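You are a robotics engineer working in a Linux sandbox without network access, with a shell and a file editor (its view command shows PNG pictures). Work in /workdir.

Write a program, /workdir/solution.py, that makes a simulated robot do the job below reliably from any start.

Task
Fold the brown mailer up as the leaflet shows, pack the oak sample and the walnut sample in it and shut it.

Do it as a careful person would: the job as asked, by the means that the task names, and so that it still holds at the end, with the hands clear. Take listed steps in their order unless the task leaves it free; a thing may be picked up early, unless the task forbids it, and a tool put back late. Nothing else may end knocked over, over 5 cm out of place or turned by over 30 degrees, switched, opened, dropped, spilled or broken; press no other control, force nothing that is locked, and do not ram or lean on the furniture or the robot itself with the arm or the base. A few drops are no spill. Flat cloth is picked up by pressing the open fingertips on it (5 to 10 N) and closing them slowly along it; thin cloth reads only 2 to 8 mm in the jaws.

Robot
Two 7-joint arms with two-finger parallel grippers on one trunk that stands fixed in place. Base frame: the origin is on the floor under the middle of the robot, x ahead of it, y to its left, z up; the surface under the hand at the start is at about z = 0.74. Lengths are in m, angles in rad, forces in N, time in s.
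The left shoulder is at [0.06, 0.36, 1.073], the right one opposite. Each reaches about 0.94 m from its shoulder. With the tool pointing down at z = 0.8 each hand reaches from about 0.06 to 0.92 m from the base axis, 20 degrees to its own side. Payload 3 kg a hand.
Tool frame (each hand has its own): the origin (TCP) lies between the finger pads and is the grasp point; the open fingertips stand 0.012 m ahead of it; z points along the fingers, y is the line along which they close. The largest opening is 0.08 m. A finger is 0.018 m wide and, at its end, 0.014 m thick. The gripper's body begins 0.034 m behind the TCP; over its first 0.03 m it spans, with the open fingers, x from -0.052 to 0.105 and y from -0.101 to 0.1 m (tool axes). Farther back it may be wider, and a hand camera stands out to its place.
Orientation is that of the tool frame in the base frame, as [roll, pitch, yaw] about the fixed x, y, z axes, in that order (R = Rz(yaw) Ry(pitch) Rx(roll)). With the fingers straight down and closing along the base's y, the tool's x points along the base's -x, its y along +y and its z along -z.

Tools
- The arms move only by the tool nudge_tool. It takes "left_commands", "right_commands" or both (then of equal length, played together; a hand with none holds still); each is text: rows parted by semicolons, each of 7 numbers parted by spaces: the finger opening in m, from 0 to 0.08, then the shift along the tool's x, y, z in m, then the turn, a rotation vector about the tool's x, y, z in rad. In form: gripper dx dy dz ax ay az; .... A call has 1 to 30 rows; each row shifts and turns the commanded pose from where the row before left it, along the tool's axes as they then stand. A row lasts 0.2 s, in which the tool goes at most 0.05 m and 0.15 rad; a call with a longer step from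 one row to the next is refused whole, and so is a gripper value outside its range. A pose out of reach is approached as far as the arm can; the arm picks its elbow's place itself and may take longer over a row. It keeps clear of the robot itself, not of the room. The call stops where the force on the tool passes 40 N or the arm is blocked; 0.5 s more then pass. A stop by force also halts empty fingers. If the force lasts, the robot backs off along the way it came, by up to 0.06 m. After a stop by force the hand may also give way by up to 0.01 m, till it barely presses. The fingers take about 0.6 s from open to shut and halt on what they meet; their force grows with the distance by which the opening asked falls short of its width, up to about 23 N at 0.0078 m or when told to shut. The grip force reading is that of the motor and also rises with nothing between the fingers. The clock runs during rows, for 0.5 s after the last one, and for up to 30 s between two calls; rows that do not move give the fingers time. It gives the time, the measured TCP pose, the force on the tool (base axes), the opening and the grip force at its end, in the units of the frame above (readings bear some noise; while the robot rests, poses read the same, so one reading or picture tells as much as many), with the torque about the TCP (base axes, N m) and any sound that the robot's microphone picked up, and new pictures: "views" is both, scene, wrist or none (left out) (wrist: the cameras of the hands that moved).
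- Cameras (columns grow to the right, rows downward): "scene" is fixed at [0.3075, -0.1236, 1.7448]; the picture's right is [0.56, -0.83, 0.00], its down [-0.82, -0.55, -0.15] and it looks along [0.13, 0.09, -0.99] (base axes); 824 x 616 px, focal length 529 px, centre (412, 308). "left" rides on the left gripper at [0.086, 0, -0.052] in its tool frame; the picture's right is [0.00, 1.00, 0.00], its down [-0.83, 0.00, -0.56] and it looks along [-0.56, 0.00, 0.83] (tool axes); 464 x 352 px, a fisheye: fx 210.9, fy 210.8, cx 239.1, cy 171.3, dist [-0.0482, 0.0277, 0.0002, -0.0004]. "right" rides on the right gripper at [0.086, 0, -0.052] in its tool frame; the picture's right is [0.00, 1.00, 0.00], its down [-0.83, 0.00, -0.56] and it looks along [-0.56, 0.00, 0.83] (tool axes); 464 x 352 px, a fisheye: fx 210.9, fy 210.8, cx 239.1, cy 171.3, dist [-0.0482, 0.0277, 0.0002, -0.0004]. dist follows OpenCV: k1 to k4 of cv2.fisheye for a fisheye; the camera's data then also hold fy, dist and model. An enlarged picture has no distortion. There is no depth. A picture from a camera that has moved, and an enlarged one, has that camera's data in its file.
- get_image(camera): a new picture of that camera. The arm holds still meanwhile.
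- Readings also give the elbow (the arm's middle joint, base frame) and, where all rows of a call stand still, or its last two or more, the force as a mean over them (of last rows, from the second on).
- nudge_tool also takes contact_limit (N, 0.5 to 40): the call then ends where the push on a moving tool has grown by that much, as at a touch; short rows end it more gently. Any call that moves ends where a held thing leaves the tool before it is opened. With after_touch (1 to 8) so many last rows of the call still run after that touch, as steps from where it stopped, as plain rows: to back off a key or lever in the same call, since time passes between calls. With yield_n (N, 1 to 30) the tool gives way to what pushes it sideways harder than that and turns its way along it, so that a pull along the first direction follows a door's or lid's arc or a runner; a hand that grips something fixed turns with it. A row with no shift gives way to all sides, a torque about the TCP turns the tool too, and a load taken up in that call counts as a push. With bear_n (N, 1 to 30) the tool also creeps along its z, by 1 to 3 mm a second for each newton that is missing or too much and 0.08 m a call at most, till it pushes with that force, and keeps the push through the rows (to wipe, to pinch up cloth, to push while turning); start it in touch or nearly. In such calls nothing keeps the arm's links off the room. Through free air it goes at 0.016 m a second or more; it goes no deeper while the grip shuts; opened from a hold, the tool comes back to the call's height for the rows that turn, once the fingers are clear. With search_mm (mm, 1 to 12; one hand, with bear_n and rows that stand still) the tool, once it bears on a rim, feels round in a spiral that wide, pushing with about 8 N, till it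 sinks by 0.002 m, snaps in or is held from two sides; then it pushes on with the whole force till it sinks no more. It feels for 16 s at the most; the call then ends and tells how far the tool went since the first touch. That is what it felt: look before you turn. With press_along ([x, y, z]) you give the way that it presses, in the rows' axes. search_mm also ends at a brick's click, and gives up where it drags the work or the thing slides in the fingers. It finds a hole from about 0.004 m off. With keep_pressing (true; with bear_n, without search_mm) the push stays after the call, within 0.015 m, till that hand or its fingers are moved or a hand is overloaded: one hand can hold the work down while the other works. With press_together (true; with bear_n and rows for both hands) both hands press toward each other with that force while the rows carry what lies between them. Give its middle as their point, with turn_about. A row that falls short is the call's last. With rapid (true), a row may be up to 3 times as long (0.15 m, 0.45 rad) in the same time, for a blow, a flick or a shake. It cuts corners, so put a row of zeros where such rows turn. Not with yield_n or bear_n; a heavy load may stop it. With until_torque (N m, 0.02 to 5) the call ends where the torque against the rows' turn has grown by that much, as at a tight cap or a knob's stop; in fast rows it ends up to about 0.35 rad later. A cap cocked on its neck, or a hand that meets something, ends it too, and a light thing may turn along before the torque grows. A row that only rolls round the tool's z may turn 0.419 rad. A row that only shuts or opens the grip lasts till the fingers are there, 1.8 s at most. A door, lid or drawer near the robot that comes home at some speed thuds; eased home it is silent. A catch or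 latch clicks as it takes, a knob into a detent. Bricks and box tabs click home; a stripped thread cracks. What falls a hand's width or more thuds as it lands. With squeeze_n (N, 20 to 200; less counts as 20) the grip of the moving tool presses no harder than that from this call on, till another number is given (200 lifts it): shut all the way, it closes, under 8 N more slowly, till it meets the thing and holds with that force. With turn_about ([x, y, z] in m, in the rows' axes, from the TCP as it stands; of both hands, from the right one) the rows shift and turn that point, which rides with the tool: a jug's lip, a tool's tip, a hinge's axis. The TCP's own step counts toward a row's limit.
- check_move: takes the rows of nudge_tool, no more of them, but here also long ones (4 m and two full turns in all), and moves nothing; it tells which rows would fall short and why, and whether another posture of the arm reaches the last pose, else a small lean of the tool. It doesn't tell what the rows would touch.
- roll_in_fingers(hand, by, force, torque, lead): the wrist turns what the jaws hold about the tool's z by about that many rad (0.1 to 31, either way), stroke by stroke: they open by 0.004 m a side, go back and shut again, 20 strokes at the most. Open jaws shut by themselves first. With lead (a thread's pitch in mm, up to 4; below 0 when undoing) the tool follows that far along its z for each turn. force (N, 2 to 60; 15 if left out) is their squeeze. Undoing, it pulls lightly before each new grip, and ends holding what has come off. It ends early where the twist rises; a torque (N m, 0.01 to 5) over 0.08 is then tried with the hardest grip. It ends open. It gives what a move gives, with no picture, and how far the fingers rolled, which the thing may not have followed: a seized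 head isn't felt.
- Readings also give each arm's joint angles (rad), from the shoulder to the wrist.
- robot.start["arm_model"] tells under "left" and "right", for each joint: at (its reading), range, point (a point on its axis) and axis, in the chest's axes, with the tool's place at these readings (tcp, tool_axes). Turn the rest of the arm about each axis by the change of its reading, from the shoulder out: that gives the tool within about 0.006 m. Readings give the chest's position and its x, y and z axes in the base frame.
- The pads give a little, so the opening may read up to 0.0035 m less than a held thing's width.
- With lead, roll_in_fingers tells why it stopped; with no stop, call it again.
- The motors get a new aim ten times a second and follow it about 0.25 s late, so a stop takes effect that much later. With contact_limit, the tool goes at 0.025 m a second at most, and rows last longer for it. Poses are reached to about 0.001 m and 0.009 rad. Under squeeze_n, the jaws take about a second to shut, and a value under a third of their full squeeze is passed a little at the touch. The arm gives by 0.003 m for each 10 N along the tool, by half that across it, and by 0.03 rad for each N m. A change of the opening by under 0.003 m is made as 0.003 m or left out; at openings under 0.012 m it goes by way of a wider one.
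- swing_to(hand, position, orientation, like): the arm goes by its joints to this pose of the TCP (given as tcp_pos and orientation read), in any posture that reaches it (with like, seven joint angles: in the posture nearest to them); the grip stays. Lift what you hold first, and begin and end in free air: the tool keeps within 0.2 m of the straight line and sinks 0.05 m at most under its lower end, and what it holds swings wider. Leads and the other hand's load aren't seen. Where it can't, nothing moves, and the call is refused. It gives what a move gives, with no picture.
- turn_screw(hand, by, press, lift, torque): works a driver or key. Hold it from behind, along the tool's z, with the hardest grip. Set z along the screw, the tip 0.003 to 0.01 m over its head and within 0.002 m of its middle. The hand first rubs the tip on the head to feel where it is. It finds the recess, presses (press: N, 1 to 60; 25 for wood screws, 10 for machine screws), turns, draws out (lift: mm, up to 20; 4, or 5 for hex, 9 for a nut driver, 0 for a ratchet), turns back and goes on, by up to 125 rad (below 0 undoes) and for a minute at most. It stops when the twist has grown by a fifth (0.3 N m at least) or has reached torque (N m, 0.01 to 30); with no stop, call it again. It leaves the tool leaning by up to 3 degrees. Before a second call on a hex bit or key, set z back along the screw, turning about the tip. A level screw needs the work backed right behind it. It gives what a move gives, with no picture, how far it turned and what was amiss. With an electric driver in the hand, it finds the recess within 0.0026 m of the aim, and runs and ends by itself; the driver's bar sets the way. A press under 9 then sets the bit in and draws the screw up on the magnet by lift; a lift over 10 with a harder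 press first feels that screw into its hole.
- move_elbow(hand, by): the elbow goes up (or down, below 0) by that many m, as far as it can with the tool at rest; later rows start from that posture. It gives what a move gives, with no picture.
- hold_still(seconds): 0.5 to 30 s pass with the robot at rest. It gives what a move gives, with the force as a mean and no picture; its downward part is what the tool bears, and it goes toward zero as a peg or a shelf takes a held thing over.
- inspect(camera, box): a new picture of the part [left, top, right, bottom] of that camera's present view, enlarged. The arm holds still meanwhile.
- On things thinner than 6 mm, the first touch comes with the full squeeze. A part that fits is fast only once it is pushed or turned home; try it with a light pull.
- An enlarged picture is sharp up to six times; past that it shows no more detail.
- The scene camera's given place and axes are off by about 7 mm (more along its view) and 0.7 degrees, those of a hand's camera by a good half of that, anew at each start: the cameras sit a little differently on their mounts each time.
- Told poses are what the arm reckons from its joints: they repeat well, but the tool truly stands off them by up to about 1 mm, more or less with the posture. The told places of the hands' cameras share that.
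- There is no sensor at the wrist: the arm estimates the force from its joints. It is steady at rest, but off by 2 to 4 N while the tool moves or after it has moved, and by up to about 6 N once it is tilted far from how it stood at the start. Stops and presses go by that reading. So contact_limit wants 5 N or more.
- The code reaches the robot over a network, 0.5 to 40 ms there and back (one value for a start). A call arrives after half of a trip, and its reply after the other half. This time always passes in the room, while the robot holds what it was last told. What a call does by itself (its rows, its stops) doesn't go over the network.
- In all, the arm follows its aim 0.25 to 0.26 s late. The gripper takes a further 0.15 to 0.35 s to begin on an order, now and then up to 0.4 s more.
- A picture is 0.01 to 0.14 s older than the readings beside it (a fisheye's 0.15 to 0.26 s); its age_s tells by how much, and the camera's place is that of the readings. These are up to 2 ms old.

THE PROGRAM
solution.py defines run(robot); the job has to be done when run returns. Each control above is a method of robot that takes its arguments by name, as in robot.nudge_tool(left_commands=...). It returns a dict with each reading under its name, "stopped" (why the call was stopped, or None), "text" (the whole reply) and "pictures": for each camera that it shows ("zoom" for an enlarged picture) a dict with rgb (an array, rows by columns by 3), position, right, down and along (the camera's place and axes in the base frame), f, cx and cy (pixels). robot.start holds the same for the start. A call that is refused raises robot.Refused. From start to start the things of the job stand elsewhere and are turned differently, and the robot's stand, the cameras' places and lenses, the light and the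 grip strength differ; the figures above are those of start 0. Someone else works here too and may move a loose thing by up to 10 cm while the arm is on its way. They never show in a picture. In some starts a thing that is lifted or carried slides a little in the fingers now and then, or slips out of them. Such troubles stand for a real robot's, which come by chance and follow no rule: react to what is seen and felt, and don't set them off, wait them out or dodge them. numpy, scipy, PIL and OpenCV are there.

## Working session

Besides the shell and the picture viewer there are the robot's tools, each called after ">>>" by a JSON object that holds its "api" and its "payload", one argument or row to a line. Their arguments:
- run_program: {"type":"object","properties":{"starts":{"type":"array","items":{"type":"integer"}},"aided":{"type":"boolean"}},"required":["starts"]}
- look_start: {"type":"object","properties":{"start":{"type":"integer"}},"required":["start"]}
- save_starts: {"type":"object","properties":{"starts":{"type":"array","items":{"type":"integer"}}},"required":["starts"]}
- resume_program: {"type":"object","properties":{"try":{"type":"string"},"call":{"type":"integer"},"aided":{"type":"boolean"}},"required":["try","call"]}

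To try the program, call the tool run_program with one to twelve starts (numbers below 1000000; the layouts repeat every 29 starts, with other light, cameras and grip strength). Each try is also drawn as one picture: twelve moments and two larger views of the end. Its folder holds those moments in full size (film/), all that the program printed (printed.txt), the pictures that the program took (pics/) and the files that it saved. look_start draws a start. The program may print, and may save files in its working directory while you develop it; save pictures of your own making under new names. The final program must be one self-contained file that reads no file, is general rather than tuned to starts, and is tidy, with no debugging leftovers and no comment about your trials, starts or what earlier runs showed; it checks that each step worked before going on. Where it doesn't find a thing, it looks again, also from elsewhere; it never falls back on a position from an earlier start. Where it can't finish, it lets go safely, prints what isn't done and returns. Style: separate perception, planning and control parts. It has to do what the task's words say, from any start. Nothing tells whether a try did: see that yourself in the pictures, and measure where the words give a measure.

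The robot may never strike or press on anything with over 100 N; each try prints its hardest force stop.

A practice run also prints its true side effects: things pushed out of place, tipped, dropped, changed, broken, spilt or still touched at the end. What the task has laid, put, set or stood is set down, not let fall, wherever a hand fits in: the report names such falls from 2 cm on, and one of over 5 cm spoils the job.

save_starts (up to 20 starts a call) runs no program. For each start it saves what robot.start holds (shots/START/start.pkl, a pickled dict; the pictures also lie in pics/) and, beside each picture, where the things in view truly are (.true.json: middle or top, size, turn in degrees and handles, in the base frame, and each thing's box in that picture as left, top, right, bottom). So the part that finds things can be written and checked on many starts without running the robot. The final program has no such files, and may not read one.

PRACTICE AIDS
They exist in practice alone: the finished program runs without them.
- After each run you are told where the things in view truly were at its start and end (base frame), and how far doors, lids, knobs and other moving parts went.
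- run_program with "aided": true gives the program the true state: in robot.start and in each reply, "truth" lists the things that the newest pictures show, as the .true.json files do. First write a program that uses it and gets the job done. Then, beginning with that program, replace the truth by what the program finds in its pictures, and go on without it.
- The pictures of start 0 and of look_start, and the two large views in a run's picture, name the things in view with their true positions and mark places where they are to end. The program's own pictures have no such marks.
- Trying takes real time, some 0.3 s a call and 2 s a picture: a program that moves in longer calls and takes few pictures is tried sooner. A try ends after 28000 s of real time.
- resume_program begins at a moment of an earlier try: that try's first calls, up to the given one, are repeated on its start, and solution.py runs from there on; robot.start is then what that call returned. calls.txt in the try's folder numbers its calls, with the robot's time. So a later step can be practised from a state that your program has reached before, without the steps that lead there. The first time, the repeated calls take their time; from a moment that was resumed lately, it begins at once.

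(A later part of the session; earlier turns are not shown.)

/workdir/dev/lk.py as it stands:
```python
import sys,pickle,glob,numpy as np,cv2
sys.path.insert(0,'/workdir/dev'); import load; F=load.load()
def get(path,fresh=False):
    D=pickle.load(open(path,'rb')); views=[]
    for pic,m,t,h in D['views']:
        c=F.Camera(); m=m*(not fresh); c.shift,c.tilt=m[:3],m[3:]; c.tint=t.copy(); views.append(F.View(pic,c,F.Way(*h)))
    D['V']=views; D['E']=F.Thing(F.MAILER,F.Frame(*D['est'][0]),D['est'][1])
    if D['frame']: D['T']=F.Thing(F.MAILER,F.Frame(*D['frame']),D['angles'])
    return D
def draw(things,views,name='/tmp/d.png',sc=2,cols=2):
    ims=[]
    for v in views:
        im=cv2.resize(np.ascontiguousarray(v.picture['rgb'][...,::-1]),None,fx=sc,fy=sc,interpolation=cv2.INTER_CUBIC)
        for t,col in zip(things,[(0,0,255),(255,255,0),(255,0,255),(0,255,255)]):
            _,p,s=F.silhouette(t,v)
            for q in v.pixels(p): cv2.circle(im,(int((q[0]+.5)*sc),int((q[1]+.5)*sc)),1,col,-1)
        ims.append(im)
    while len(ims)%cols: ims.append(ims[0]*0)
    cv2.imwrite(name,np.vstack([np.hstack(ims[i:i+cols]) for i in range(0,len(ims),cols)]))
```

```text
truly, at the start (base frame, m): brown mailer middle [0.343, 0.092, 0.741], turned -98.0 degrees; oak sample middle [0.347, -0.199, 0.748], turned -169.0 degrees; brown mailer inside top [0.347, 0.092, 0.743], turned -98.0 degrees; walnut sample middle [0.48, -0.197, 0.748], turned 137.0 degrees; brown mailer left lid wing middle [0.529, 0.171, 0.741], turned to 0.0 degrees (shut 90.0, open 0.0); brown mailer lid middle [0.514, 0.068, 0.741], turned to -0.0 degrees (shut 90.0, open 0.0); brown mailer left back ear middle [0.444, 0.194, 0.741], turned to 0.0 degrees (shut 90.0, open 0.0); brown mailer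 tuck flap middle [0.595, 0.056, 0.741], turned to -0.0 degrees (shut 90.0, open 0.0); brown mailer back wall middle [0.429, 0.08, 0.741], turned to -0.0 degrees (shut 90.0, open 0.0); mailer leaflet middle [0.793, 0.124, 0.873], turned -87.0 degrees; brown mailer left outer wall middle [0.361, 0.215, 0.741], turned to -0.0 degrees (shut 90.0, open 0.0); brown mailer left wall top middle [0.366, 0.248, 0.741], turned to 0.0 degrees (shut 90.0, open 0.0); brown mailer right lid wing middle [0.5, -0.036, 0.741], turned to 0.0 degrees (shut 90.0, open 0.0); brown mailer left inner wall middle [0.37, 0.281, 0.741], turned to 0.0 degrees (shut 90.0, open 0.0); brown mailer right back ear middle [0.412, -0.034, 0.741], turned to 0.0 degrees (shut 90.0, open 0.0); end bracket middle [0.475, -0.388, 0.757], turned 5.0 degrees
truly, at the end (base frame, m): brown mailer right wall top middle [0.504, -0.019, 0.803], turned to 89.2 degrees (shut 90.0, open 0.0); brown mailer right lid wing middle [0.504, -0.011, 0.778], turned to 89.0 degrees (shut 90.0, open 0.0); brown mailer right outer wall middle [0.505, -0.022, 0.772], turned to 89.5 degrees (shut 90.0, open 0.0); brown mailer right inner wall middle [0.504, -0.015, 0.773], turned to 90.1 degrees (shut 90.0, open 0.0); brown mailer left wall top middle [0.489, 0.161, 0.803], turned to 89.3 degrees (shut 90.0, open 0.0); mailer leaflet middle [0.793, 0.124, 0.873], turned -87.0 degrees; brown mailer lid middle [0.497, 0.071, 0.8], turned to 91.3 degrees (shut 90.0, open 0.0); brown mailer left lid wing middle [0.491, 0.153, 0.778], turned to 89.0 degrees (shut 90.0, open 0.0); brown mailer left outer wall middle [0.489, 0.164, 0.772], turned to 89.5 degrees (shut 90.0, open 0.0); brown mailer left inner wall middle [0.49,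 0.157, 0.773], turned to 90.0 degrees (shut 90.0, open 0.0); brown mailer front wall middle [0.44, 0.066, 0.772], turned to 89.3 degrees (shut 90.0, open 0.0); knurled screw middle [0.668, 0.493, 0.764], turned 90.0 degrees; brown mailer back wall middle [0.553, 0.076, 0.772], turned to 91.1 degrees (shut 90.0, open 0.0); screw stand middle [0.668, 0.523, 0.753], turned -90.0 degrees; red sanding drum middle [0.493, 0.493, 0.75], turned 90.0 degrees; green polishing drum middle [0.578, 0.533, 0.749], turned 90.0 degrees
truly, parts that move: brown mailer left lid wing turns from 90 (shut) to 0 (open) degrees: 0 at the start, -0.5 to 150.3 on the way, 89 at the end; brown mailer lid turns from 90 (shut) to 0 (open) degrees: -0 at the start, -0 to 91.3 on the way, 91.3 at the end; brown mailer left back ear turns from 90 (shut) to 0 (open) degrees: 0 at the start, -14.9 to 142.1 on the way, 89.5 at the end; brown mailer tuck flap turns from 90 (shut) to 0 (open) degrees: -0 at the start, -19.3 to 116.3 on the way, 88.2 at the end; brown mailer back wall turns from 90 (shut) to 0 (open) degrees: -0 at the start, -0 to 143.2 on the way, 91.1 at the end; brown mailer left outer wall turns from 90 (shut) to 0 (open) degrees: -0 at the start, -0 to 90.4 on the way, 89.5 at the end; brown mailer left wall top turns from 90 (shut) to 0 (open) degrees: 0 at the start, -0.3 to 98.1 on the way, 89.3 at the end; brown mailer right lid wing turns from 90 (shut) to 0 (open) degrees: 0 at the start, -0.1 to 149.6 on the way, 89 at the end
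The samples are packed and the mailer is shut.

start 884: the program ran to its end; ended at 729 s after 399 calls; force stops 0; side effects: none; picture: runs/112_start884/film.png
truly, at the start (base frame, m): brown mailer middle [0.436, 0.095, 0.741], turned -50.0 degrees; oak sample middle [0.383, -0.239, 0.748], turned 177.0 degrees; brown mailer inside top [0.439, 0.097, 0.743], turned -50.0 degrees; walnut sample middle [0.598, -0.225, 0.748], turned -90.0 degrees; end bracket middle [0.475, -0.388, 0.757], turned 5.0 degrees; brown mailer lid middle [0.568, 0.206, 0.741], turned to -0.0 degrees (shut 90.0, open 0.0); brown mailer right lid wing middle [0.636, 0.126, 0.741], turned to 0.0 degrees (shut 90.0, open 0.0); mailer leaflet middle [0.806, 0.045, 0.873], turned -93.0 degrees; brown mailer tuck flap middle [0.63, 0.259, 0.741], turned to -0.0 degrees (shut 90.0, open 0.0); brown mailer back wall middle [0.502, 0.151, 0.741], turned to -0.0 degrees (shut 90.0, open 0.0); brown mailer right back ear middle [0.575, 0.062, 0.741], turned to 0.0 degrees (shut 90.0, open 0.0); brown mailer left lid wing middle [0.501, 0.286, 0.741], turned to 0.0 degrees (shut 90.0, open 0.0); brown mailer left back ear middle [0.427, 0.238, 0.741], turned to 0.0 degrees (shut 90.0, open 0.0); brown mailer right outer wall middle [0.516, 0.0, 0.741], turned to -0.0 degrees (shut 90.0, open 0.0); brown mailer right inner wall middle [0.559, -0.051, 0.741], turned to 0.0 degrees (shut 90.0, open 0.0); brown mailer right wall top middle [0.538, -0.026, 0.741], turned to 0.0 degrees (shut 90.0, open 0.0)
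truly, at the end (base frame, m): brown mailer right wall top middle [0.508, -0.03, 0.803], turned to 89.1 degrees (shut 90.0, open 0.0); brown mailer right lid wing middle [0.508, -0.022, 0.778], turned to 89.2 degrees (shut 90.0, open 0.0); brown mailer right outer wall middle [0.508, -0.033, 0.772], turned to 89.5 degrees (shut 90.0, open 0.0); brown mailer right inner wall middle [0.508, -0.026, 0.773], turned to 90.2 degrees (shut 90.0, open 0.0); brown mailer left wall top middle [0.501, 0.151, 0.803], turned to 88.5 degrees (shut 90.0, open 0.0); brown mailer lid middle [0.505, 0.061, 0.8], turned to 91.3 degrees (shut 90.0, open 0.0); brown mailer left lid wing middle [0.502, 0.143, 0.778], turned to 89.5 degrees (shut 90.0, open 0.0); brown mailer front wall middle [0.448, 0.058, 0.772], turned to 89.3 degrees (shut 90.0, open 0.0); brown mailer tuck flap middle [0.451, 0.058, 0.771], turned to 88.2 degrees (shut 90.0, open 0.0); brown mailer left outer wall middle [0.501, 0.154, 0.772], turned to 89.5 degrees (shut 90.0, open 0.0); brown mailer left inner wall middle [0.501, 0.147, 0.773], turned to 90.8 degrees (shut 90.0, open 0.0); mailer leaflet middle [0.806, 0.045, 0.873], turned -93.0 degrees; brown mailer back wall middle [0.56, 0.063, 0.772], turned to 91.1 degrees (shut 90.0, open 0.0); knurled screw middle [0.668, 0.493, 0.764], turned 90.0 degrees; end bracket middle [0.475, -0.388, 0.757], turned 5.0 degrees; screw stand middle [0.668, 0.523, 0.753], turned -90.0 degrees
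truly, parts that move: brown mailer lid turns from 90 (shut) to 0 (open) degrees: -0 at the start, -0 to 91.3 on the way, 91.3 at the end; brown mailer right lid wing turns from 90 (shut) to 0 (open) degrees: 0 at the start, -0.2 to 150.4 on the way, 89.2 at the end; brown mailer tuck flap turns from 90 (shut) to 0 (open) degrees: -0 at the start, -20.8 to 117.7 on the way, 88.2 at the end; brown mailer back wall turns from 90 (shut) to 0 (open) degrees: -0 at the start, -0 to 143.1 on the way, 91.1 at the end; brown mailer right back ear turns from 90 (shut) to 0 (open) degrees: 0 at the start, -14.8 to 142.5 on the way, 89.5 at the end; brown mailer left lid wing turns from 90 (shut) to 0 (open) degrees: 0 at the start, -0.3 to 151 on the way, 89.5 at the end; brown mailer left back ear turns from 90 (shut) to 0 (open) degrees: 0 at the start, -14.8 to 141.7 on the way, 89.5 at the end; brown mailer right outer wall turns from 90 (shut) to 0 (open) degrees: -0 at the start, -0.1 to 90.4 on the way, 89.5 at the end
The samples are packed and the mailer is shut.

start 882: the program ran to its end; ended at 919 s after 514 calls; force stops 0; side effects: none; picture: runs/112_start882/film.png
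truly, at the start (base frame, m): brown mailer middle [0.504, 0.187, 0.741], turned 122.0 degrees; oak sample middle [0.373, -0.138, 0.748], turned -80.0 degrees; brown mailer inside top [0.5, 0.185, 0.743], turned 122.0 degrees; walnut sample middle [0.61, -0.195, 0.748], turned 18.0 degrees; brown mailer front wall middle [0.577, 0.234, 0.741], turned to 0.0 degrees (shut 90.0, open 0.0); brown mailer right outer wall middle [0.438, 0.292, 0.741], turned to -0.0 degrees (shut 90.0, open 0.0); brown mailer right front ear middle [0.515, 0.33, 0.741], turned to -0.0 degrees (shut 90.0, open 0.0); brown mailer right wall top middle [0.42, 0.321, 0.741], turned to 0.0 degrees (shut 90.0, open 0.0); brown mailer back wall middle [0.43, 0.141, 0.741], turned to -0.0 degrees (shut 90.0, open 0.0); brown mailer right back ear middle [0.37, 0.239, 0.741], turned to 0.0 degrees (shut 90.0, open 0.0); brown mailer right inner wall middle [0.402, 0.349, 0.741], turned to 0.0 degrees (shut 90.0, open 0.0); brown mailer left front ear middle [0.638, 0.136, 0.741], turned to -0.0 degrees (shut 90.0, open 0.0); brown mailer left outer wall middle [0.57, 0.082, 0.741], turned to -0.0 degrees (shut 90.0, open 0.0); end bracket middle [0.475, -0.338, 0.757], turned 5.0 degrees; brown mailer left back ear middle [0.493, 0.045, 0.741], turned to 0.0 degrees (shut 90.0, open 0.0); brown mailer right lid wing middle [0.302, 0.184, 0.741], turned to 0.0 degrees (shut 90.0, open 0.0)
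truly, at the end (base frame, m): brown mailer middle [0.496, 0.057, 0.741], turned -87.0 degrees; brown mailer right wall top middle [0.501, -0.033, 0.803], turned to 89.1 degrees (shut 90.0, open 0.0); mailer leaflet middle [0.805, 0.166, 0.873], turned -90.0 degrees; brown mailer right lid wing middle [0.502, -0.025, 0.778], turned to 90.6 degrees (shut 90.0, open 0.0); brown mailer right outer wall middle [0.502, -0.037, 0.772], turned to 89.5 degrees (shut 90.0, open 0.0); brown mailer right inner wall middle [0.501, -0.03, 0.773], turned to 90.2 degrees (shut 90.0, open 0.0); brown mailer left wall top middle [0.49, 0.147, 0.803], turned to 89.3 degrees (shut 90.0, open 0.0); brown mailer lid middle [0.496, 0.057, 0.8], turned to 91.3 degrees (shut 90.0, open 0.0); brown mailer left lid wing middle [0.492, 0.139, 0.778], turned to 89.0 degrees (shut 90.0, open 0.0); brown mailer left outer wall middle [0.49, 0.15, 0.772], turned to 89.5 degrees (shut 90.0, open 0.0); brown mailer front wall middle [0.439, 0.053, 0.772], turned to 89.3 degrees (shut 90.0, open 0.0); brown mailer left inner wall middle [0.491, 0.143, 0.773], turned to 90.0 degrees (shut 90.0, open 0.0); brown mailer back wall middle [0.552, 0.06, 0.772], turned to 91.1 degrees (shut 90.0, open 0.0); end bracket middle [0.475, -0.338, 0.757], turned 5.0 degrees; knurled screw middle [0.668, 0.543, 0.764], turned 90.0 degrees; chain link middle [0.363, -0.425, 0.757], turned 0.0 degrees
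truly, parts that move: brown mailer front wall turns from 90 (shut) to 0 (open) degrees: 0 at the start, 0 to 141.5 on the way, 89.3 at the end; brown mailer right outer wall turns from 90 (shut) to 0 (open) degrees: -0 at the start, -0.6 to 90.4 on the way, 89.5 at the end; brown mailer right front ear turns from 90 (shut) to 0 (open) degrees: -0 at the start, -13.8 to 143.9 on the way, 89.5 at the end; brown mailer right wall top turns from 90 (shut) to 0 (open) degrees: 0 at the start, -0.3 to 97.8 on the way, 89.1 at the end; brown mailer back wall turns from 90 (shut) to 0 (open) degrees: -0 at the start, -0 to 143.5 on the way, 91.1 at the end; brown mailer right back ear turns from 90 (shut) to 0 (open) degrees: 0 at the start, -16.2 to 143.4 on the way, 89.5 at the end; brown mailer right inner wall turns from 90 (shut) to 0 (open) degrees: 0 at the start, 0 to 105.7 on the way, 90.2 at the end; brown mailer left front ear turns from 90 (shut) to 0 (open) degrees: -0 at the start, -13.8 to 145.4 on the way, 89.5 at the end
Could not pack the second sample: the sample has moved
Could not pack the second sample: stopped in row 4 (right hand): the held thing left the tool; the commanded pose is now the measured one
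The samples are packed and the mailer is shut.

start 873: the program ran to its end; ended at 710 s after 444 calls; force stops 0; side effects: none; picture: runs/112_start873/film.png
truly, at the start (base frame, m): brown mailer middle [0.575, 0.148, 0.741], turned -173.0 degrees; oak sample middle [0.776, -0.162, 0.748], turned 53.0 degrees; brown mailer inside top [0.575, 0.144, 0.743], turned -173.0 degrees; walnut sample middle [0.799, 0.01, 0.748], turned 55.0 degrees; brown mailer tuck flap middle [0.607, -0.105, 0.741], turned to -0.0 degrees (shut 90.0, open 0.0); brown mailer front wall middle [0.564, 0.234, 0.741], turned to 0.0 degrees (shut 90.0, open 0.0); brown mailer right front ear middle [0.45, 0.218, 0.741], turned to -0.0 degrees (shut 90.0, open 0.0); brown mailer right lid wing middle [0.493, -0.037, 0.741], turned to 0.0 degrees (shut 90.0, open 0.0); brown mailer lid middle [0.596, -0.023, 0.741], turned to -0.0 degrees (shut 90.0, open 0.0); brown mailer right outer wall middle [0.452, 0.132, 0.741], turned to -0.0 degrees (shut 90.0, open 0.0); brown mailer left front ear middle [0.678, 0.247, 0.741], turned to -0.0 degrees (shut 90.0, open 0.0); brown mailer right wall top middle [0.418, 0.128, 0.741], turned to 0.0 degrees (shut 90.0, open 0.0); brown mailer right inner wall middle [0.385, 0.124, 0.741], turned to 0.0 degrees (shut 90.0, open 0.0); brown mailer left outer wall middle [0.698, 0.163, 0.741], turned to -0.0 degrees (shut 90.0, open 0.0); brown mailer back wall middle [0.586, 0.061, 0.741], turned to -0.0 degrees (shut 90.0, open 0.0); brown mailer left lid wing middle [0.7, -0.011, 0.741], turned to 0.0 degrees (shut 90.0, open 0.0)
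truly, at the end (base frame, m): brown mailer middle [0.496, 0.207, 0.741], turned -89.0 degrees; oak sample middle [0.776, -0.162, 0.748], turned 53.0 degrees; brown mailer inside top [0.5, 0.207, 0.743], turned -89.0 degrees; walnut sample middle [0.835, 0.102, 0.748], turned 55.0 degrees; brown mailer tuck flap middle [0.534, 0.208, 0.938], turned to 0.6 degrees (shut 90.0, open 0.0); brown mailer left lid wing middle [0.543, 0.312, 0.858], turned to 0.0 degrees (shut 90.0, open 0.0); brown mailer lid middle [0.545, 0.208, 0.857], turned to 8.1 degrees (shut 90.0, open 0.0); brown mailer left wall top middle [0.494, 0.297, 0.803], turned to 88.6 degrees (shut 90.0, open 0.0); brown mailer right lid wing middle [0.547, 0.103, 0.858], turned to 0.1 degrees (shut 90.0, open 0.0); brown mailer left inner wall middle [0.494, 0.293, 0.773], turned to 90.7 degrees (shut 90.0, open 0.0); brown mailer left outer wall middle [0.494, 0.3, 0.772], turned to 89.5 degrees (shut 90.0, open 0.0); brown mailer front wall middle [0.439, 0.206, 0.772], turned to 89.9 degrees (shut 90.0, open 0.0); brown mailer right wall top middle [0.497, 0.117, 0.803], turned to 89.1 degrees (shut 90.0, open 0.0); brown mailer back wall middle [0.552, 0.208, 0.772], turned to 89.6 degrees (shut 90.0, open 0.0); brown mailer right inner wall middle [0.497, 0.121, 0.773], turned to 90.2 degrees (shut 90.0, open 0.0); brown mailer right outer wall middle [0.497, 0.113, 0.772], turned to 89.5 degrees (shut 90.0, open 0.0)
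truly, parts that move: brown mailer tuck flap turns from 90 (shut) to 0 (open) degrees: -0 at the start, -17.7 to 43.5 on the way, 0.6 at the end; brown mailer front wall turns from 90 (shut) to 0 (open) degrees: 0 at the start, 0 to 140.4 on the way, 89.9 at the end; brown mailer right front ear turns from 90 (shut) to 0 (open) degrees: -0 at the start, -11.6 to 145.9 on the way, 89.5 at the end; brown mailer right lid wing turns from 90 (shut) to 0 (open) degrees: 0 at the start, 0 to 0.1 on the way, 0.1 at the end; brown mailer lid turns from 90 (shut) to 0 (open) degrees: -0 at the start, -0 to 22.5 on the way, 8.1 at the end; brown mailer right outer wall turns from 90 (shut) to 0 (open) degrees: -0 at the start, -0.9 to 90.4 on the way, 89.5 at the end; brown mailer left front ear turns from 90 (shut) to 0 (open) degrees: -0 at the start, -11.6 to 143.1 on the way, 89.5 at the end; brown mailer right wall top turns from 90 (shut) to 0 (open) degrees: 0 at the start, -0.6 to 98 on the way, 89.1 at the end
Could not pack the first sample: the sample has moved
Could not pack the first sample: the robot refused: it found no way there; nothing moved
Could not pack the first sample: the robot refused: it found no way there; nothing moved
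Could not pack the first sample: the robot refused: it found no way there; nothing moved
Could not pack the first sample: the robot refused: it found no way there; nothing moved
Not done: pack the first sample; pack the second sample; fold the right wing; fold the left wing; shut the lid
```

```bash
cd /workdir; ls runs | tail -15; cat runs/112_start891/printed.txt; echo; cat runs/112_start873/printed.txt; cat dev/replay.py
```

```text
109_start595
110_start595
111_start595
112_start873
112_start882
112_start884
112_start885
112_start888
112_start889
112_start890
112_start891
112_start892
112_start893
112_start894
112_start895
Could not raise the tuck flap's edge: the mailer has moved
Could not raise the tuck flap's edge: the mailer has moved
Could not raise the tuck flap's edge: the mailer has moved
Could not raise the tuck flap's edge: the mailer has moved
Could not raise the tuck flap's edge: the mailer has moved
Not done: raise the tuck flap's edge; fold the back wall; fold the right ears; fold the left ears; roll the right wall in; roll the left wall in; pack the first sample; pack the second sample; fold the right wing; fold the left wing; shut the lid

Could not pack the first sample: the sample has moved
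Could not pack the first sample: the robot refused: it found no way there; nothing moved
Could not pack the first sample: the robot refused: it found no way there; nothing moved
Could not pack the first sample: the robot refused: it found no way there; nothing moved
Could not pack the first sample: the robot refused: it found no way there; nothing moved
Not done: pack the first sample; pack the second sample; fold the right wing; fold the left wing; shut the lid
"""views out of an unaided run's pictures"""
import sys,glob,json,re; sys.path.insert(0,'/workdir/dev')
from lk import *
np.set_printoptions(precision=1,suppress=True,linewidth=200)
class Run:
    def __init__(s,d):
        s.C=[l.split() for l in open('/workdir/runs/%s/calls.txt'%d) if l[0].isdigit()]; s.names=''.join(c[3][0] for c in s.C)
        P=[p for p in sorted(glob.glob('/workdir/runs/%s/pics/*.png'%d)) if '/000_' not in p]
        s.B=dict(zip([int(c[0]) for c in s.C if c[3]=='get_image'],P)); s.cams={h:F.Camera() for h in F.HANDS}
        k=s.names.index('nhggnhggnhgg'); s.cal=k; first=min(s.B); s.view(first),s.view(first+1)
        V=[s.view(k+i) for i in (3,4,7,8,11,12)]; F.learn_shift(V[::2]); F.learn_shift(V[1::2])
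        s.sc=F.Scene(None); s.sc.set_height(740.3); s.sc.find_mailer([s.view(first),s.view(first+1)],[]); s.sc.follow_mailer(V,True)
    def view(s,n,gap=80):
        p=s.B[n]; J=json.load(open(p[:-3]+'json')); J=J.get('camera',J) if 'along' not in J else J; J['rgb']=cv2.imread(p)[...,::-1]
        a,d,r=(np.array(J[k]) for k in ('along','down','right')); c,sn=np.cos(np.radians(34)),np.sin(np.radians(34))
        A=np.c_[-sn*a-c*d,r,c*a-sn*d]; tip=np.array(J['position'])*1e3-A@F.CAMERA_PLACE
        return F.View(J,s.cams['left' if 'left' in p else 'right'],F.Way(tip,A,gap))
```

```bash
cd /workdir; cat src/p6*.py
```

```text
# ======================================================================================
# The job
# ======================================================================================

ATTEMPTS = 5
SIDE_HINGES = ("outer wall", "wall top", "inner wall", "front ear", "back ear")


def word(side):
    return "right" if side > 0 else "left"


def between(poses, parts):
    """The tuples of numbers from each of these to the next, in so many parts."""
    return [pose for a, b in zip(poses, poses[1:]) for pose in np.linspace(a, b, parts + 1)[1:]]


class Job:
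    """The steps of the work. Each raises Trouble unless it sees or feels that it has worked."""

    def __init__(self, robot):
        self.scene = Scene(robot)
        self.hands = Hands(robot, self.scene)
        self.rig = self.hands.rig
        self.bench = self.flat_place = self.box_place = None
        self.loose = 2                      # samples that are not yet in the mailer
        self.way_back = []                  # where the held sample can be carried to be put down again
        self.lost_at = None                 # where a sample has slipped out, in the mailer's frame
        self.slot = -30                     # the u at which the next sample is to lie
        self.clicks_due = {}                # the count of clicks at which each side wall is locked
        self.in_doubt = []                  # hinges that are being worked

    def steps(self):
        yield "find the blank", self.feel_blank
        yield "calibrate the cameras", self.calibrate
        yield "choose where to work", self.plan_places
        yield "make room on the bench", self.make_room
        yield "lay the blank in place", self.lay_blank
        yield "fold the front wall", partial(self.fold, self.fold_front_wall, {"front wall": (82, 72)})
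        yield "raise the tuck flap's edge", partial(self.fold, self.raise_tuck, {"tuck flap": (17, 9)})
        yield "fold the back wall", partial(self.fold, self.fold_back_wall, {"back wall": (85, 70)})
        for side in (1, -1):
            ears = {f"{word(side)} {end} ear": (83, 70) for end in ("back", "front")}
            yield f"fold the {word(side)} ears", partial(self.fold, partial(self.fold_ears, side), ears)
        for side in (1, -1):
            yield f"roll the {word(side)} wall in", partial(self.lock_side_wall, side)
        yield "pack the first sample", partial(self.pack_sample, 1)
        yield "pack the second sample", partial(self.pack_sample, 0)
        for side in (1, -1):
            wing = {f"{word(side)} wing": (88, 76)}
            yield f"fold the {word(side)} wing", partial(self.fold, partial(self.fold_wing, side), wing)
        yield "shut the lid", partial(self.fold, self.shut_lid, {"lid": (91, 85)})

    def run(self):
        steps = list(self.steps())
        for index, (title, step) in enumerate(steps):
            if not self.attempt(title, step):
                print("Not done:", "; ".join(title for title, _ in steps[index:]))
                return
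        print("The samples are packed and the mailer is shut.")

    def attempt(self, title, step):
        for _ in range(ATTEMPTS):
            try:
                step()
                self.in_doubt = []
                return True
            except Trouble as trouble:
                print(f"Could not {title}: {trouble}")
                self.recover()
        return False

    def recover(self):
        """Let go, get clear and see how things stand."""
        for _ in range(2):
            try:
                self.put_back()
                self.hands.back_off()
                self.survey(0)
                return
            except Trouble as trouble:
                print(f"While getting clear: {trouble}")

    # ---------------------------------------------------------------- looking and checking

    def look_from(self, ways):
        self.hands.go_to(ways)
        return self.scene.look()

    def survey(self, samples):
        """Find the mailer and so many samples, from as many lookouts as that takes."""
        views = []
        for ways in LOOKOUTS:
            views += self.look_from(ways)
            if self.scene.find_mailer(views, self.in_doubt) and self.scene.find_samples(views, samples):
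                return views
        raise Trouble("the mailer or a sample is nowhere to be seen")

    def look_again(self, tolerance=8):
        """With the hands about to touch it, see just where the mailer is."""
        before = self.scene.mailer.frame
        if not self.scene.follow_mailer(self.scene.look()) or before.distance(self.scene.mailer.frame) > tolerance:
            raise Trouble("the mailer has moved")

    def confirm(self, folds):
        """Stand clear, and see that each hinge has at least its angle: hinge -> (usual, least)."""
        self.hands.stand_clear()
        self.scene.expect({hinge: usual for hinge, (usual, _) in folds.items()})
        views = self.scene.look()
        self.scene.follow_mailer(views)
        self.scene.read(views, *folds)
        if not self.scene.follow_mailer(views):
            raise Trouble("the mailer does not look as it should")
        for hinge in self.scene.lacking(folds):
            raise Trouble(f"the {hinge} stands at {self.scene.mailer.angle(hinge):.0f} degrees")

    def fold(self, motion, folds):
        """Carry out the motion and check the folds, unless these are already made."""
        if self.scene.lacking(folds):
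            motion()
            self.confirm(folds)

    def feel_blank(self):
        """Find the blank, and touch it to learn the bench's height."""
        self.survey(0)
        touch = Way(self.scene.mailer.frame.point(BLANK_MIDDLE + CARD * Z), leaning(0, 0, 180), 0)
        self.hands.go_to((touch.up(SAFE_HEIGHT), LOOKOUTS[1][1]))
        self.rig.move({"left": [touch.up(25)]})
        if not self.rig.feel("left", touch.up(-25), 2):
            raise Trouble("the fingertips did not meet the blank")
        self.scene.set_height(self.rig.measured("left").tip[2] - CARD)
        self.rig.move({"left": [touch.up(250)]})
        self.look_again(25)

    def calibrate(self):
        """Look at the blank from all round, to learn how the cameras sit on their mounts."""
        middle = self.scene.mailer.frame.point(BLANK_MIDDLE)
        frame = Frame(vec(*middle[:2].clip((430, 20), (520, 150)), middle[2]), -90)
        poses = [[frame.out(way.on_side(side)) for side in (-1, 1)] for way in CALIBRATION_POSES]
        self.hands.go_to(poses[0])
        views = []
        for ways in poses:
            self.rig.move({hand: [way] * 4 for hand, way in zip(HANDS, ways)})
            views += self.scene.look()
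        learn_shift(views[::2])
        learn_shift(views[1::2])
        if not self.scene.follow_mailer(views, calibrate=True):
            raise Trouble("the mailer has moved")

    # ---------------------------------------------------------------- placing the work

    def plan_places(self):
        views = [view for ways in LOOKOUTS[:0:-1] for view in self.look_from(ways)] + self.survey(self.loose)
        self.bench = Bench(views, [self.scene.mailer, *self.scene.samples])
        self.flat_place = choose_place(self.bench, self.scene.samples, FLAT_SITE)
        self.box_place = choose_place(self.bench, self.scene.samples, BOX_SITE)

    def is_near(self, place, distance, angle):
        off = place_of(self.scene.mailer.frame) - place
        return np.linalg.norm(off[:2]) < distance and abs(wrap(off[2])) < angle

    def route(self):
        start = place_of(self.scene.mailer.frame)
        return choose_route(self.bench, self.scene.samples, start, self.flat_place)

    def make_room(self):
        """Set aside the samples that lie where the blank or the hands will go."""
        for _ in range(self.loose + 1):
            if len(self.scene.samples) < self.loose:
                self.survey(self.loose)
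            work_area = (swept(BLANK, self.route()) | swept(FLAT_SITE.low, [self.flat_place])
                         | swept(BOX_SITE.low, np.linspace(self.flat_place, self.box_place, 8)))
            in_the_way = [sample for sample in self.scene.samples if sample_room(sample)[work_area].min() < 12]
            if not in_the_way:
                return
            self.set_aside(min(in_the_way, key=lambda sample: sample.frame.origin[1]), work_area)
        raise Trouble("a sample is still in the way")

    def set_aside(self, sample, work_area):
        others = [other for other in self.scene.samples if other is not sample]
        spot = choose_parking(self.bench, sample, others, work_area)
        offset = GRIP_OFFSET * (stretch(sample.frame.origin) > EASY_REACH)
        grip = self.pick_up(sample, offset)
        down = grip._replace(tip=spot + offset * unit(grip.axes[:, 0] * (1, 1, 0)) + GRIP_HEIGHT * Z)
        self.carry([grip.up(8), grip.up(24), down.up(24)], 20)
        self.set_down(down)

    def lay_blank(self):
        """Slide and turn the flat blank to its place, stroke by stroke."""
        for _ in range(8):
            if self.is_near(self.flat_place, 15, 4):
                return
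            self.shove()
            self.survey(0)
        raise Trouble("the blank does not follow the fingers")

    def shove(self):
        corners, cameras, route = choose_stroke(self.bench, self.route())

        def paths(places, clearance, z=0):
            return {hand: [frame_at(place, self.scene.height).out(nook_pose(corner, camera, clearance).up(z))
                           for place in places] for hand, corner, camera in zip(HANDS, corners, cameras)}

        for hand, path in paths(route[::10], 15).items():
            self.hands.swing(hand, path[0].up(250), path)
        self.rig.move(paths(route[:1], 15, 14))
        self.look_again()
        self.rig.move(paths(route[:1], 15), step=2.5)
        self.rig.move(paths(route, 3), step=9)
        self.scene.mailer = self.scene.mailer.at(frame_at(route[-1], self.scene.height))
        self.rig.move(paths(route[-1:], 8), step=5)
        self.rig.move(paths(route[-1:], 8, 30), step=15)

    def keep_at(self, place, tolerance=22):
        """Carry the mailer to this place by its front wall, unless it is about there."""
        if self.is_near(place, tolerance, 6):
            return
        if not self.is_near(place, np.inf, 70):
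            raise Trouble("the mailer is turned so far that the arms would cross")
        grip = wall_grip(45, 37, 85, 10, 36)
        self.hands.give_way(max(place[1], self.scene.mailer.frame.origin[1]))
        self.hands.enter(1, [grip.shifted(0, -45, 76), grip.shifted(0, -45, 46)], later=[grip])
        self.look_again()
        self.hands.move([grip.shifted(0, -4, 38), grip], step=15)
        self.hands.pinch_wall("right")
        start = place_of(self.scene.mailer.frame)
        way = vec(*(place - start)[:2], wrap(place[2] - start[2]))
        frames = [frame_at(start + share * way, self.scene.height) for share in (1 - cos(span(0, 180, 15))) / 2]
        self.rig.move({"right": [frame.out(grip.grip(0)) for frame in frames]}, step=15, carrying=True)
        self.scene.mailer = self.scene.mailer.at(frames[-1])
        self.rig.release("right", grip.gap)
        self.hands.move([grip.shifted(0, -5, 38), grip.shifted(0, -50, 66)])
        self.hands.stand_clear()
        if not self.scene.follow_mailer(self.scene.look()):
            raise Trouble("the mailer did not come along")

    # ---------------------------------------------------------------- folding

    def fold_front_wall(self):
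        if self.scene.mailer.angle("front wall") < 30:
            self.lay_blank()
        hands, start = self.hands, front_lip(0, -7)
        hands.enter(1, [start.up(40), start.up(9)], [BASE_HOLD.up(40), BASE_HOLD.up(9)],
                    [front_push(angle) for angle in (50, 100, 148)], elbow=.5)
        self.look_again()
        self.in_doubt = ["front wall"]
        hands.press(BASE_HOLD, 24)
        hands.move([start.up(2), start.up(-.8)], [None, hands.here(hands.holder).shifted(v=-2)], step=2)
        hands.move([front_lip(0, 4).up(-.8)], step=3)
        hands.move([front_lip(a, ramp(a, (0, 15), (4, 5.5))) for a in span(0, 33, 3)], step=3)
        hands.move([*(front_lip(a, 3 + a / 15) for a in span(29, 13, 4)), front_lip(10, -7), front_push(0, -7).up(2)],
                   step=4)
        hands.move([front_push(a, 5, ramp(a, (10, 50), (8, 6))) for a in span(10, 130, 5)], step=5)
        hands.move([front_push(a) for a in span(133, 148, 2)], step=3)
        self.rig.wait(7)
        hands.move([*(front_push(a, 3, 7) for a in span(130, 72, 15)), front_push(68, -8, 7)], step=12)
        hands.move(hold=[BASE_HOLD.up(20)])

    def raise_tuck(self):
        """Bend the tuck flap up a little, so that a finger can get under it."""
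        self.keep_at(self.flat_place)
        hands, start, hold = self.hands, tuck_lip(0, -7), side_hold(60, 170, 60)
        hands.enter(-1, [start.shifted(0, -40, 100), start.shifted(0, -15, 40), start.up(9)], [hold.up(40), hold.up(9)],
                    elbow=.3)
        self.look_again()
        self.in_doubt = ["tuck flap"]
        hands.press(hold, 24)
        hands.move([start.up(2), start.up(-.8)], [None, hands.here(hands.holder).shifted(v=2)], step=2)
        hands.move([tuck_lip(0, 4).up(-.8)], step=3)
        hands.move([tuck_lip(a, ramp(a, (0, 15), (4, 5.5))) for a in span(0, 45, 3)], step=3)
        end = tuck_lip(14, -7)
        hands.move([*(tuck_lip(a, 3 + a / 20) for a in span(41, 17, 4)), end], step=4)
        hands.move([end.up(20), end.shifted(0, -20, 80)], [hold.up(10), hold.up(90)])

    def fold_back_wall(self):
        self.keep_at(self.flat_place)
        hands, start, hold = self.hands, back_hook(0, -8), side_hold(175)
        hands.enter(-1, [start.shifted(0, -30, 100), start.up(45), start.up(9)], [hold.up(40), hold.up(9)],
                    [back_pinch(24), back_pinch(108), back_pinch(58), *map(back_push, (36, 100, 148))], elbow=.5)
        self.look_again()
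        self.in_doubt = ["back wall", "lid", "tuck flap"]
        hands.press(hold, 27)
        hands.move([start], step=2)
        hands.move([back_hook(a, 2) for a in (0, 1, 2, 3, 5)], step=4)
        hands.move([back_hook(a, ramp(a, (5, 12), (2, 0)), ramp(a, (5, 20), (11, 15)), ramp(a, (7, 20), (36, 14)))
                    for a in (7, 9, 11, 13, 15, 18, 21, 24)], step=10)
        hands.move([back_pinch(24, 14)] + [back_pinch(24)] * 3)
        if self.rig.width(hands.worker) < 1:
            raise Trouble("the tuck flap is not between the jaws")
        hands.move([back_pinch(a) for a in span(27, 108, 4)], step=18)
        hands.move([back_pinch(a) for a in span(100, 58, 7)], step=30)
        hands.move([back_pinch(58, 30)] * 3 + [back_pinch(58, 30).up(45)])
        hands.move([back_push(36, -20).up(80), back_push(36, -20)])
        hands.move([back_push(a) for a in span(40, 100, 5)], step=15)
        hands.move([back_push(a) for a in span(104, 132, 4)], step=12)
        hands.move([back_push(a) for a in span(134, 148, 2)], step=4)
        self.rig.wait(8)
        hands.move([*(back_push(a) for a in span(143, 84, 8)), back_push(84).shifted(0, 10, 50)], step=25)
        hands.move(hold=[hold.up(25)])
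        self.scene.expect({"lid": 13, "tuck flap": 2})

    def fold_ears(self, side):
        self.keep_at(self.box_place)
        hands, start, hold = self.hands, back_ear(0).shifted(v=11), side_hold(172)
        hands.enter(side, [start.shifted(60, 0, 40), start.shifted(60, 0, 10)], [hold.up(40), hold.up(9)],
                    [*map(back_ear, (0, 45, 90, 146)), front_ear(0), front_ear(148)])
        self.look_again()
        self.in_doubt = [f"{word(side)} back ear", f"{word(side)} front ear"]
        hands.press(hold, 27)
        hands.move([start.shifted(25), start, *(back_ear(a) for a in span(0, 90, 7.5))], step=15)
        hands.move([back_ear(a) for a in span(100, 146, 8)], step=10)
        self.rig.wait(6)
        start, turned = front_ear(0).shifted(v=-14), back_ear(90)
        hands.move([back_ear(130), back_ear(110), turned, turned.shifted(18), turned.shifted(18, -15, 50),
                    start.up(55), start, front_ear(0)], step=25)
        hands.move([front_ear(a) for a in span(7.5, 148, 7.5)], step=10)
        self.rig.wait(6)
        hands.move([*(front_ear(a) for a in span(135, 75, 15)),
                    front_ear(75).shifted(15), front_ear(70).shifted(20, 0, 50)], step=20)
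        hands.move([front_ear(70).shifted(100, 0, 100)], [hold.up(20)])

    def enter_at_wall(self, side, u, lean, work, later):
        """Bring the worker to the start of its path, and hold the front wall with the other hand."""
        grip = wall_grip(u, 37, 89, lean, 30).on_side(-1)
        near = grip.back(50).shifted(v=-45)
        self.hands.enter(side, work, [near.up(30), near], later)
        self.look_again()
        self.hands.take_wall(grip)

    def lock_side_wall(self, side):
        if self.rig.clicks < self.clicks_due.setdefault(side, self.rig.clicks + 2):
            self.roll_side_wall(side)
        self.in_doubt = []
        self.scene.expect({f"{word(side)} {name}": 90 for name in SIDE_HINGES})
        self.scene.expect({"front wall": 89, "back wall": 88 if side > 0 else 90, "lid": 9})
        self.confirm({})

    def roll_side_wall(self, side):
        self.keep_at(self.box_place)
        hands, start = self.hands, side_lip(0, -8)
        outer, top, inner = self.in_doubt = [f"{word(side)} {name}" for name in SIDE_HINGES[:3]]
        later = [start, *map(side_lift, (15, 50, 90)), straddle(90, 23, 0)]
        if side > 0:
            self.enter_at_wall(side, 45, 22, [lid_nudge(115).up(45)], later)
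            self.straighten_back_wall()
            hands.move([start.up(150), start.up(30), start.up(9)])
        else:
            self.enter_at_wall(side, 45, 22, [start.up(40), start.up(9)], later)
        hands.move([start.up(2), start.up(-.8)], step=2)
        hands.move([side_lip(0, 6).up(-.8)], step=3)
        hands.move([side_lip(a, ramp(a, (15, 50), (6, 2))) for a in span(0, 56, 3)], step=4)
        hands.move([*(side_lip(a, 1) for a in span(50, 26, 6)), side_lip(22, -10), side_lift(0).shifted(14)], step=6)
        hands.move([side_lift(a) for a in span(0, 40, 3)], step=7)
        hands.move([side_lift(a) for a in span(44, 90, 4)], step=12)
        self.scene.expect({outer: 72, top: 55, inner: 12})
        self.scene.read(self.scene.look([hands.worker]), outer)
        if self.scene.mailer.angle(outer) < 50:
            raise Trouble("the side wall did not come up")
        hands.move([side_roll(a) for a in span(50, 90, 10)], step=10)
        hands.move([straddle(78, 58, 60), straddle(78, 50, 60)], step=6)
        hands.move([straddle(96 - gap / 2, z, gap)
                    for z, gap in ((46, 50), (40, 50), (35, 44), (30, 44), (26, 38), (22, 38))], step=6)
        hands.move([straddle(95 - gap / 2, 22, gap) for gap in (30, 30, 22, 22, 14, 14)])
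        self.scene.expect({outer: 90, top: 78, inner: 100, "back wall": 87, "front wall": 89})
        self.seat_side_wall(side)
        hands.leave_wall()

    def straighten_back_wall(self):
        """Push the upright lid forward, so that the back ears lie level under the side walls."""
        self.hands.move([lid_nudge(115), lid_nudge(80)], step=20)
        self.hands.move([lid_nudge(42)], step=8)
        self.hands.move([lid_nudge(60), lid_nudge(70).up(45), lid_nudge(70).shifted(170, 0, 45)])

    def seat_side_wall(self, side):
        """Squeeze the double wall to bring its tabs into their slots; then ease the grip and push them home."""
        goal = self.clicks_due[side]
        for force, dwell in ((23, 2), (26, 4), (29, 8), (31, 8), (31, 8)):
            self.bear_on_side_wall(0, force, dwell, goal)
            self.bear_on_side_wall(12, force, 2)
            if self.rig.clicks >= goal:
                break
        self.hands.move([straddle(90, 23, 30)] * 3 + [straddle(90, 120, 30)])
        if self.rig.clicks < goal:
            raise Trouble("the tabs did not click")

    def bear_on_side_wall(self, gap, force, dwell, clicks=np.inf):
        """Push down astride the double wall with at least this force, or only till so many clicks are heard."""
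        hands, rig, z = self.hands, self.rig, 23
        hands.move([straddle(90, z, gap)] * 5)
        idle = rig.lift_force(hands.worker)
        while z > 4 and rig.clicks < clicks and rig.lift_force(hands.worker) - idle < force:
            z -= min(4, (force + 4 + idle - rig.lift_force(hands.worker)) / STIFFNESS)
            hands.move([straddle(90, z, gap)], step=2)
        rig.wait(dwell)
        hands.move([straddle(90, 21, gap)], step=4)
        rig.release(hands.worker, 12)

    def fold_wing(self, side):
        self.keep_at(self.box_place)
        hands, start = self.hands, wing_push(0, 22)
        self.enter_at_wall(side, 5, 10, [start.back(50).up(30), start.back(50)], [*map(wing_push, (0, 90, 153))])
        self.in_doubt = [f"{word(side)} wing"]
        hands.move([start.back(40), start, wing_push(0)], step=20)
        hands.move([wing_push(a) for a in span(4, 153, 5)], step=6)
        self.rig.wait(7)
        hands.move([*(wing_push(a) for a in span(147, 76, 8)), wing_push(76).back(45)], step=12)
        hands.leave_wall()

    def shut_lid(self):
        self.keep_at(self.box_place)
        hands, start = self.hands, tuck_press(9, 0)
        hands.enter(1, [start.up(50), start.up(30), start.up(8)],
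                    [BACK_STOP.shifted(*shift) for shift in ((-70, 30, 80), (-15, 20, 15), (0, 8, 0))],
                    [tuck_fork(35, 115, 0, 35), lid_press(69), lid_press(93)], elbow=.6)
        self.look_again()
        self.in_doubt = ["lid", "tuck flap"]
        hands.move(hold=[BACK_STOP], step=4)

        def crease(angle):
            return tuck_press(ramp(angle, (0, 8, 20, 70), (9, 12, 14, 16)), angle)

        hands.move([start.up(5), start.up(-1.5)], step=2)
        hands.move([crease(a).up(-1.5) for a in span(4, 118, 4)], step=6)
        self.rig.wait(5)
        hands.move([*(crease(a) for a in span(112, 58, 8)), crease(58).up(15)], step=12)
        forks = [(13, 68, 0, 50), (16, 76, 0, 48), (20, 88, 0, 46), (27, 100, 0, 42), (35, 115, 0, 35),
                 (45, 115, 11, 35), (55, 115, 21, 35), (61, 115, 27, 35), (68, 115, 32, 35)]
        hands.move([tuck_fork(*forks[0]).up(25), tuck_fork(*forks[0]).up(8)])
        hands.move([tuck_fork(*fork) for fork in between(forks, 3)], step=6)
        hands.move([lid_press(69, gap) for gap in (42, 48, 54, 60, 66, 66)])
        hands.move([lid_press(a) for a in span(71, 93, 2)], step=4)
        self.rig.wait(5)
        hands.move([lid_press(90).up(10), lid_press(90).up(150)],
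                   [BACK_STOP.shifted(v=10), BACK_STOP.shifted(-100, 40, 100)], step=20)
        self.scene.expect({"tuck flap": 89})

    # ---------------------------------------------------------------- the samples

    def pick_up(self, sample, offset):
        """Shut the right hand's jaws on a sample, and give that pose."""
        grip = sample_grip(sample.frame, None, offset)
        self.hands.assign(1)
        self.hands.swing("right", grip.up(SAFE_HEIGHT - 40), [grip], .5)
        self.scene.samples = []
        for z, tolerance in ((130, 25), (45, 12), (16, 12)):
            self.rig.move({"right": [grip.up(z)]}, step=30)
            before, sample = sample, follow(sample, self.scene.look(["right"]))
            if not sample or before.frame.distance(sample.frame) > tolerance:
                raise Trouble("the sample has moved")
            grip = sample_grip(sample.frame, grip, offset)
        self.rig.move({"right": [grip.up(16)]})
        if self.rig.feel("right", grip, 5):
            raise Trouble("a finger came down on something")
        self.rig.set_gap("right", 0)
        if not self.holds_sample():
            raise Trouble("the sample is not between the jaws")
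        self.way_back = [grip.grip(0)]
        return grip.grip(0)

    def holds_sample(self):
        return 46 < self.rig.width("right") < 52 and self.rig.aim["right"].gap == 0

    def carry(self, ways, step=25):
        """Carry the held sample through poses in the base frame."""
        self.way_back += self.rig.rows({"right": ways}, step)["right"]
        self.rig.move({"right": ways}, step, carrying=True)
        if not self.holds_sample():
            raise Trouble("the sample has slipped out")

    def set_down(self, way):
        self.rig.feel("right", way, 5, carrying=True)
        self.way_back = []
        self.rig.release("right", 64)
        self.rig.move({"right": [self.rig.aim["right"].up(30)]}, step=15)

    def put_back(self):
        """Carry a sample that is still held back to where it lay, by the way that it came."""
        ways, self.way_back, tip = self.way_back, [], self.rig.measured("right").tip
        if ways and self.holds_sample():
            reached = np.argmin([np.linalg.norm(way.tip - tip) for way in ways])
            self.rig.move({"right": [*ways[reached:0:-1], ways[0].up(10)]}, carrying=True)
            self.set_down(ways[0])
        elif ways:
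            self.lost_at = self.scene.mailer.frame.local(tip)

    def choose_sample(self):
        """The sample nearest to the box, within easy reach and with the box out of the hand's way."""
        for _ in range(3):
            self.survey(self.loose)
            frame = self.scene.mailer.frame
            sample = min(self.scene.samples, key=lambda found: found.frame.distance(frame))
            outline = self.hands.arms["right"].outline(sample_grip(sample.frame), .5)
            place = choose_packing_place(self.bench, self.scene.samples, outline, frame)
            if not self.is_near(place, 12, 6):
                self.keep_at(place, 0)
            elif not NEAR_REACH < stretch(sample.frame.origin) < FAR_REACH:
                self.set_aside(sample, swept(BOX_SITE.low, [place]))
            else:
                return sample
        raise Trouble("the sample lies too close to the mailer")

    def measure_grip(self, views):
        """How far the held sample's middle is from where it should be, in the mailer's frame."""
        hand = self.rig.measured("right")
        middle = hand.tip - GRIP_OFFSET * hand.axes[:, 0] * (1, 1, 0) - GRIP_HEIGHT * Z
        usual = Frame(middle, self.scene.mailer.frame.yaw + 90)
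        seen = follow(Thing(SAMPLE, usual), views)
        if not seen or seen.frame.distance(usual) > 12:
            raise Trouble("the sample has slid in the jaws")
        return (seen.frame.origin - usual.origin) @ self.scene.mailer.frame.axes

    def pack_sample(self, remaining):
        if self.lost_at is not None and abs(self.lost_at[:2]).max() < 140:
            self.trace_sample()
        self.lost_at = None
        if self.loose > remaining:
            self.insert(self.choose_sample())
        self.confirm({})

    def trace_sample(self):
        """A sample that slipped out over the mailer is inside, unless it shows when the mailer is drawn aside."""
        self.keep_at(place_of(self.scene.mailer.frame) + (0, 60, 0), 0)
        views = [view for ways in LOOKOUTS[::-1] for view in self.look_from(ways)]
        if not self.scene.find_samples(views, self.loose):
            self.loose, self.slot = self.loose - 1, -30 * np.sign(self.lost_at[0])

    def insert(self, sample):
        hands, u = self.hands, self.slot

        def spots(*places):
            return [hands.placed(sample_carry(*place)) for place in places]

        hands.give_way(self.scene.mailer.frame.origin[1])
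        grip = self.pick_up(sample, GRIP_OFFSET)
        self.carry([grip.up(8), grip.up(CARRY_HEIGHT - GRIP_HEIGHT)], 15)
        out = hands.here("right").shifted(max(255 - hands.here("right").tip[0], 0))
        self.carry([hands.placed(out), *spots((255, -50, CARRY_HEIGHT), (215, -50, CARRY_HEIGHT))])
        self.look_again(25)
        v = -25 - self.measure_grip(self.scene.look(["right"]))[1]
        self.carry(spots((190, v - 12, 84), (160, v - 10, 84), (100, v - 1, 84), (u, v, 84)), 30)
        self.rig.feel("right", *spots((u, v, 24)), 6, carrying=True)
        z = hands.here("right").tip[2]
        if z > 42:
            self.slot = -u
            raise Trouble("the sample came down on something")
        self.carry(spots((u, v + 8, z - 1.5)), 8)
        self.way_back, self.loose, self.slot = [], self.loose - 1, -u
        self.rig.release("right", 56)
        hands.move([sample_carry(u, -22, 70, 56), sample_carry(u, -70, 130, 56)], step=25)


def run(robot):
    Job(robot).run()
```

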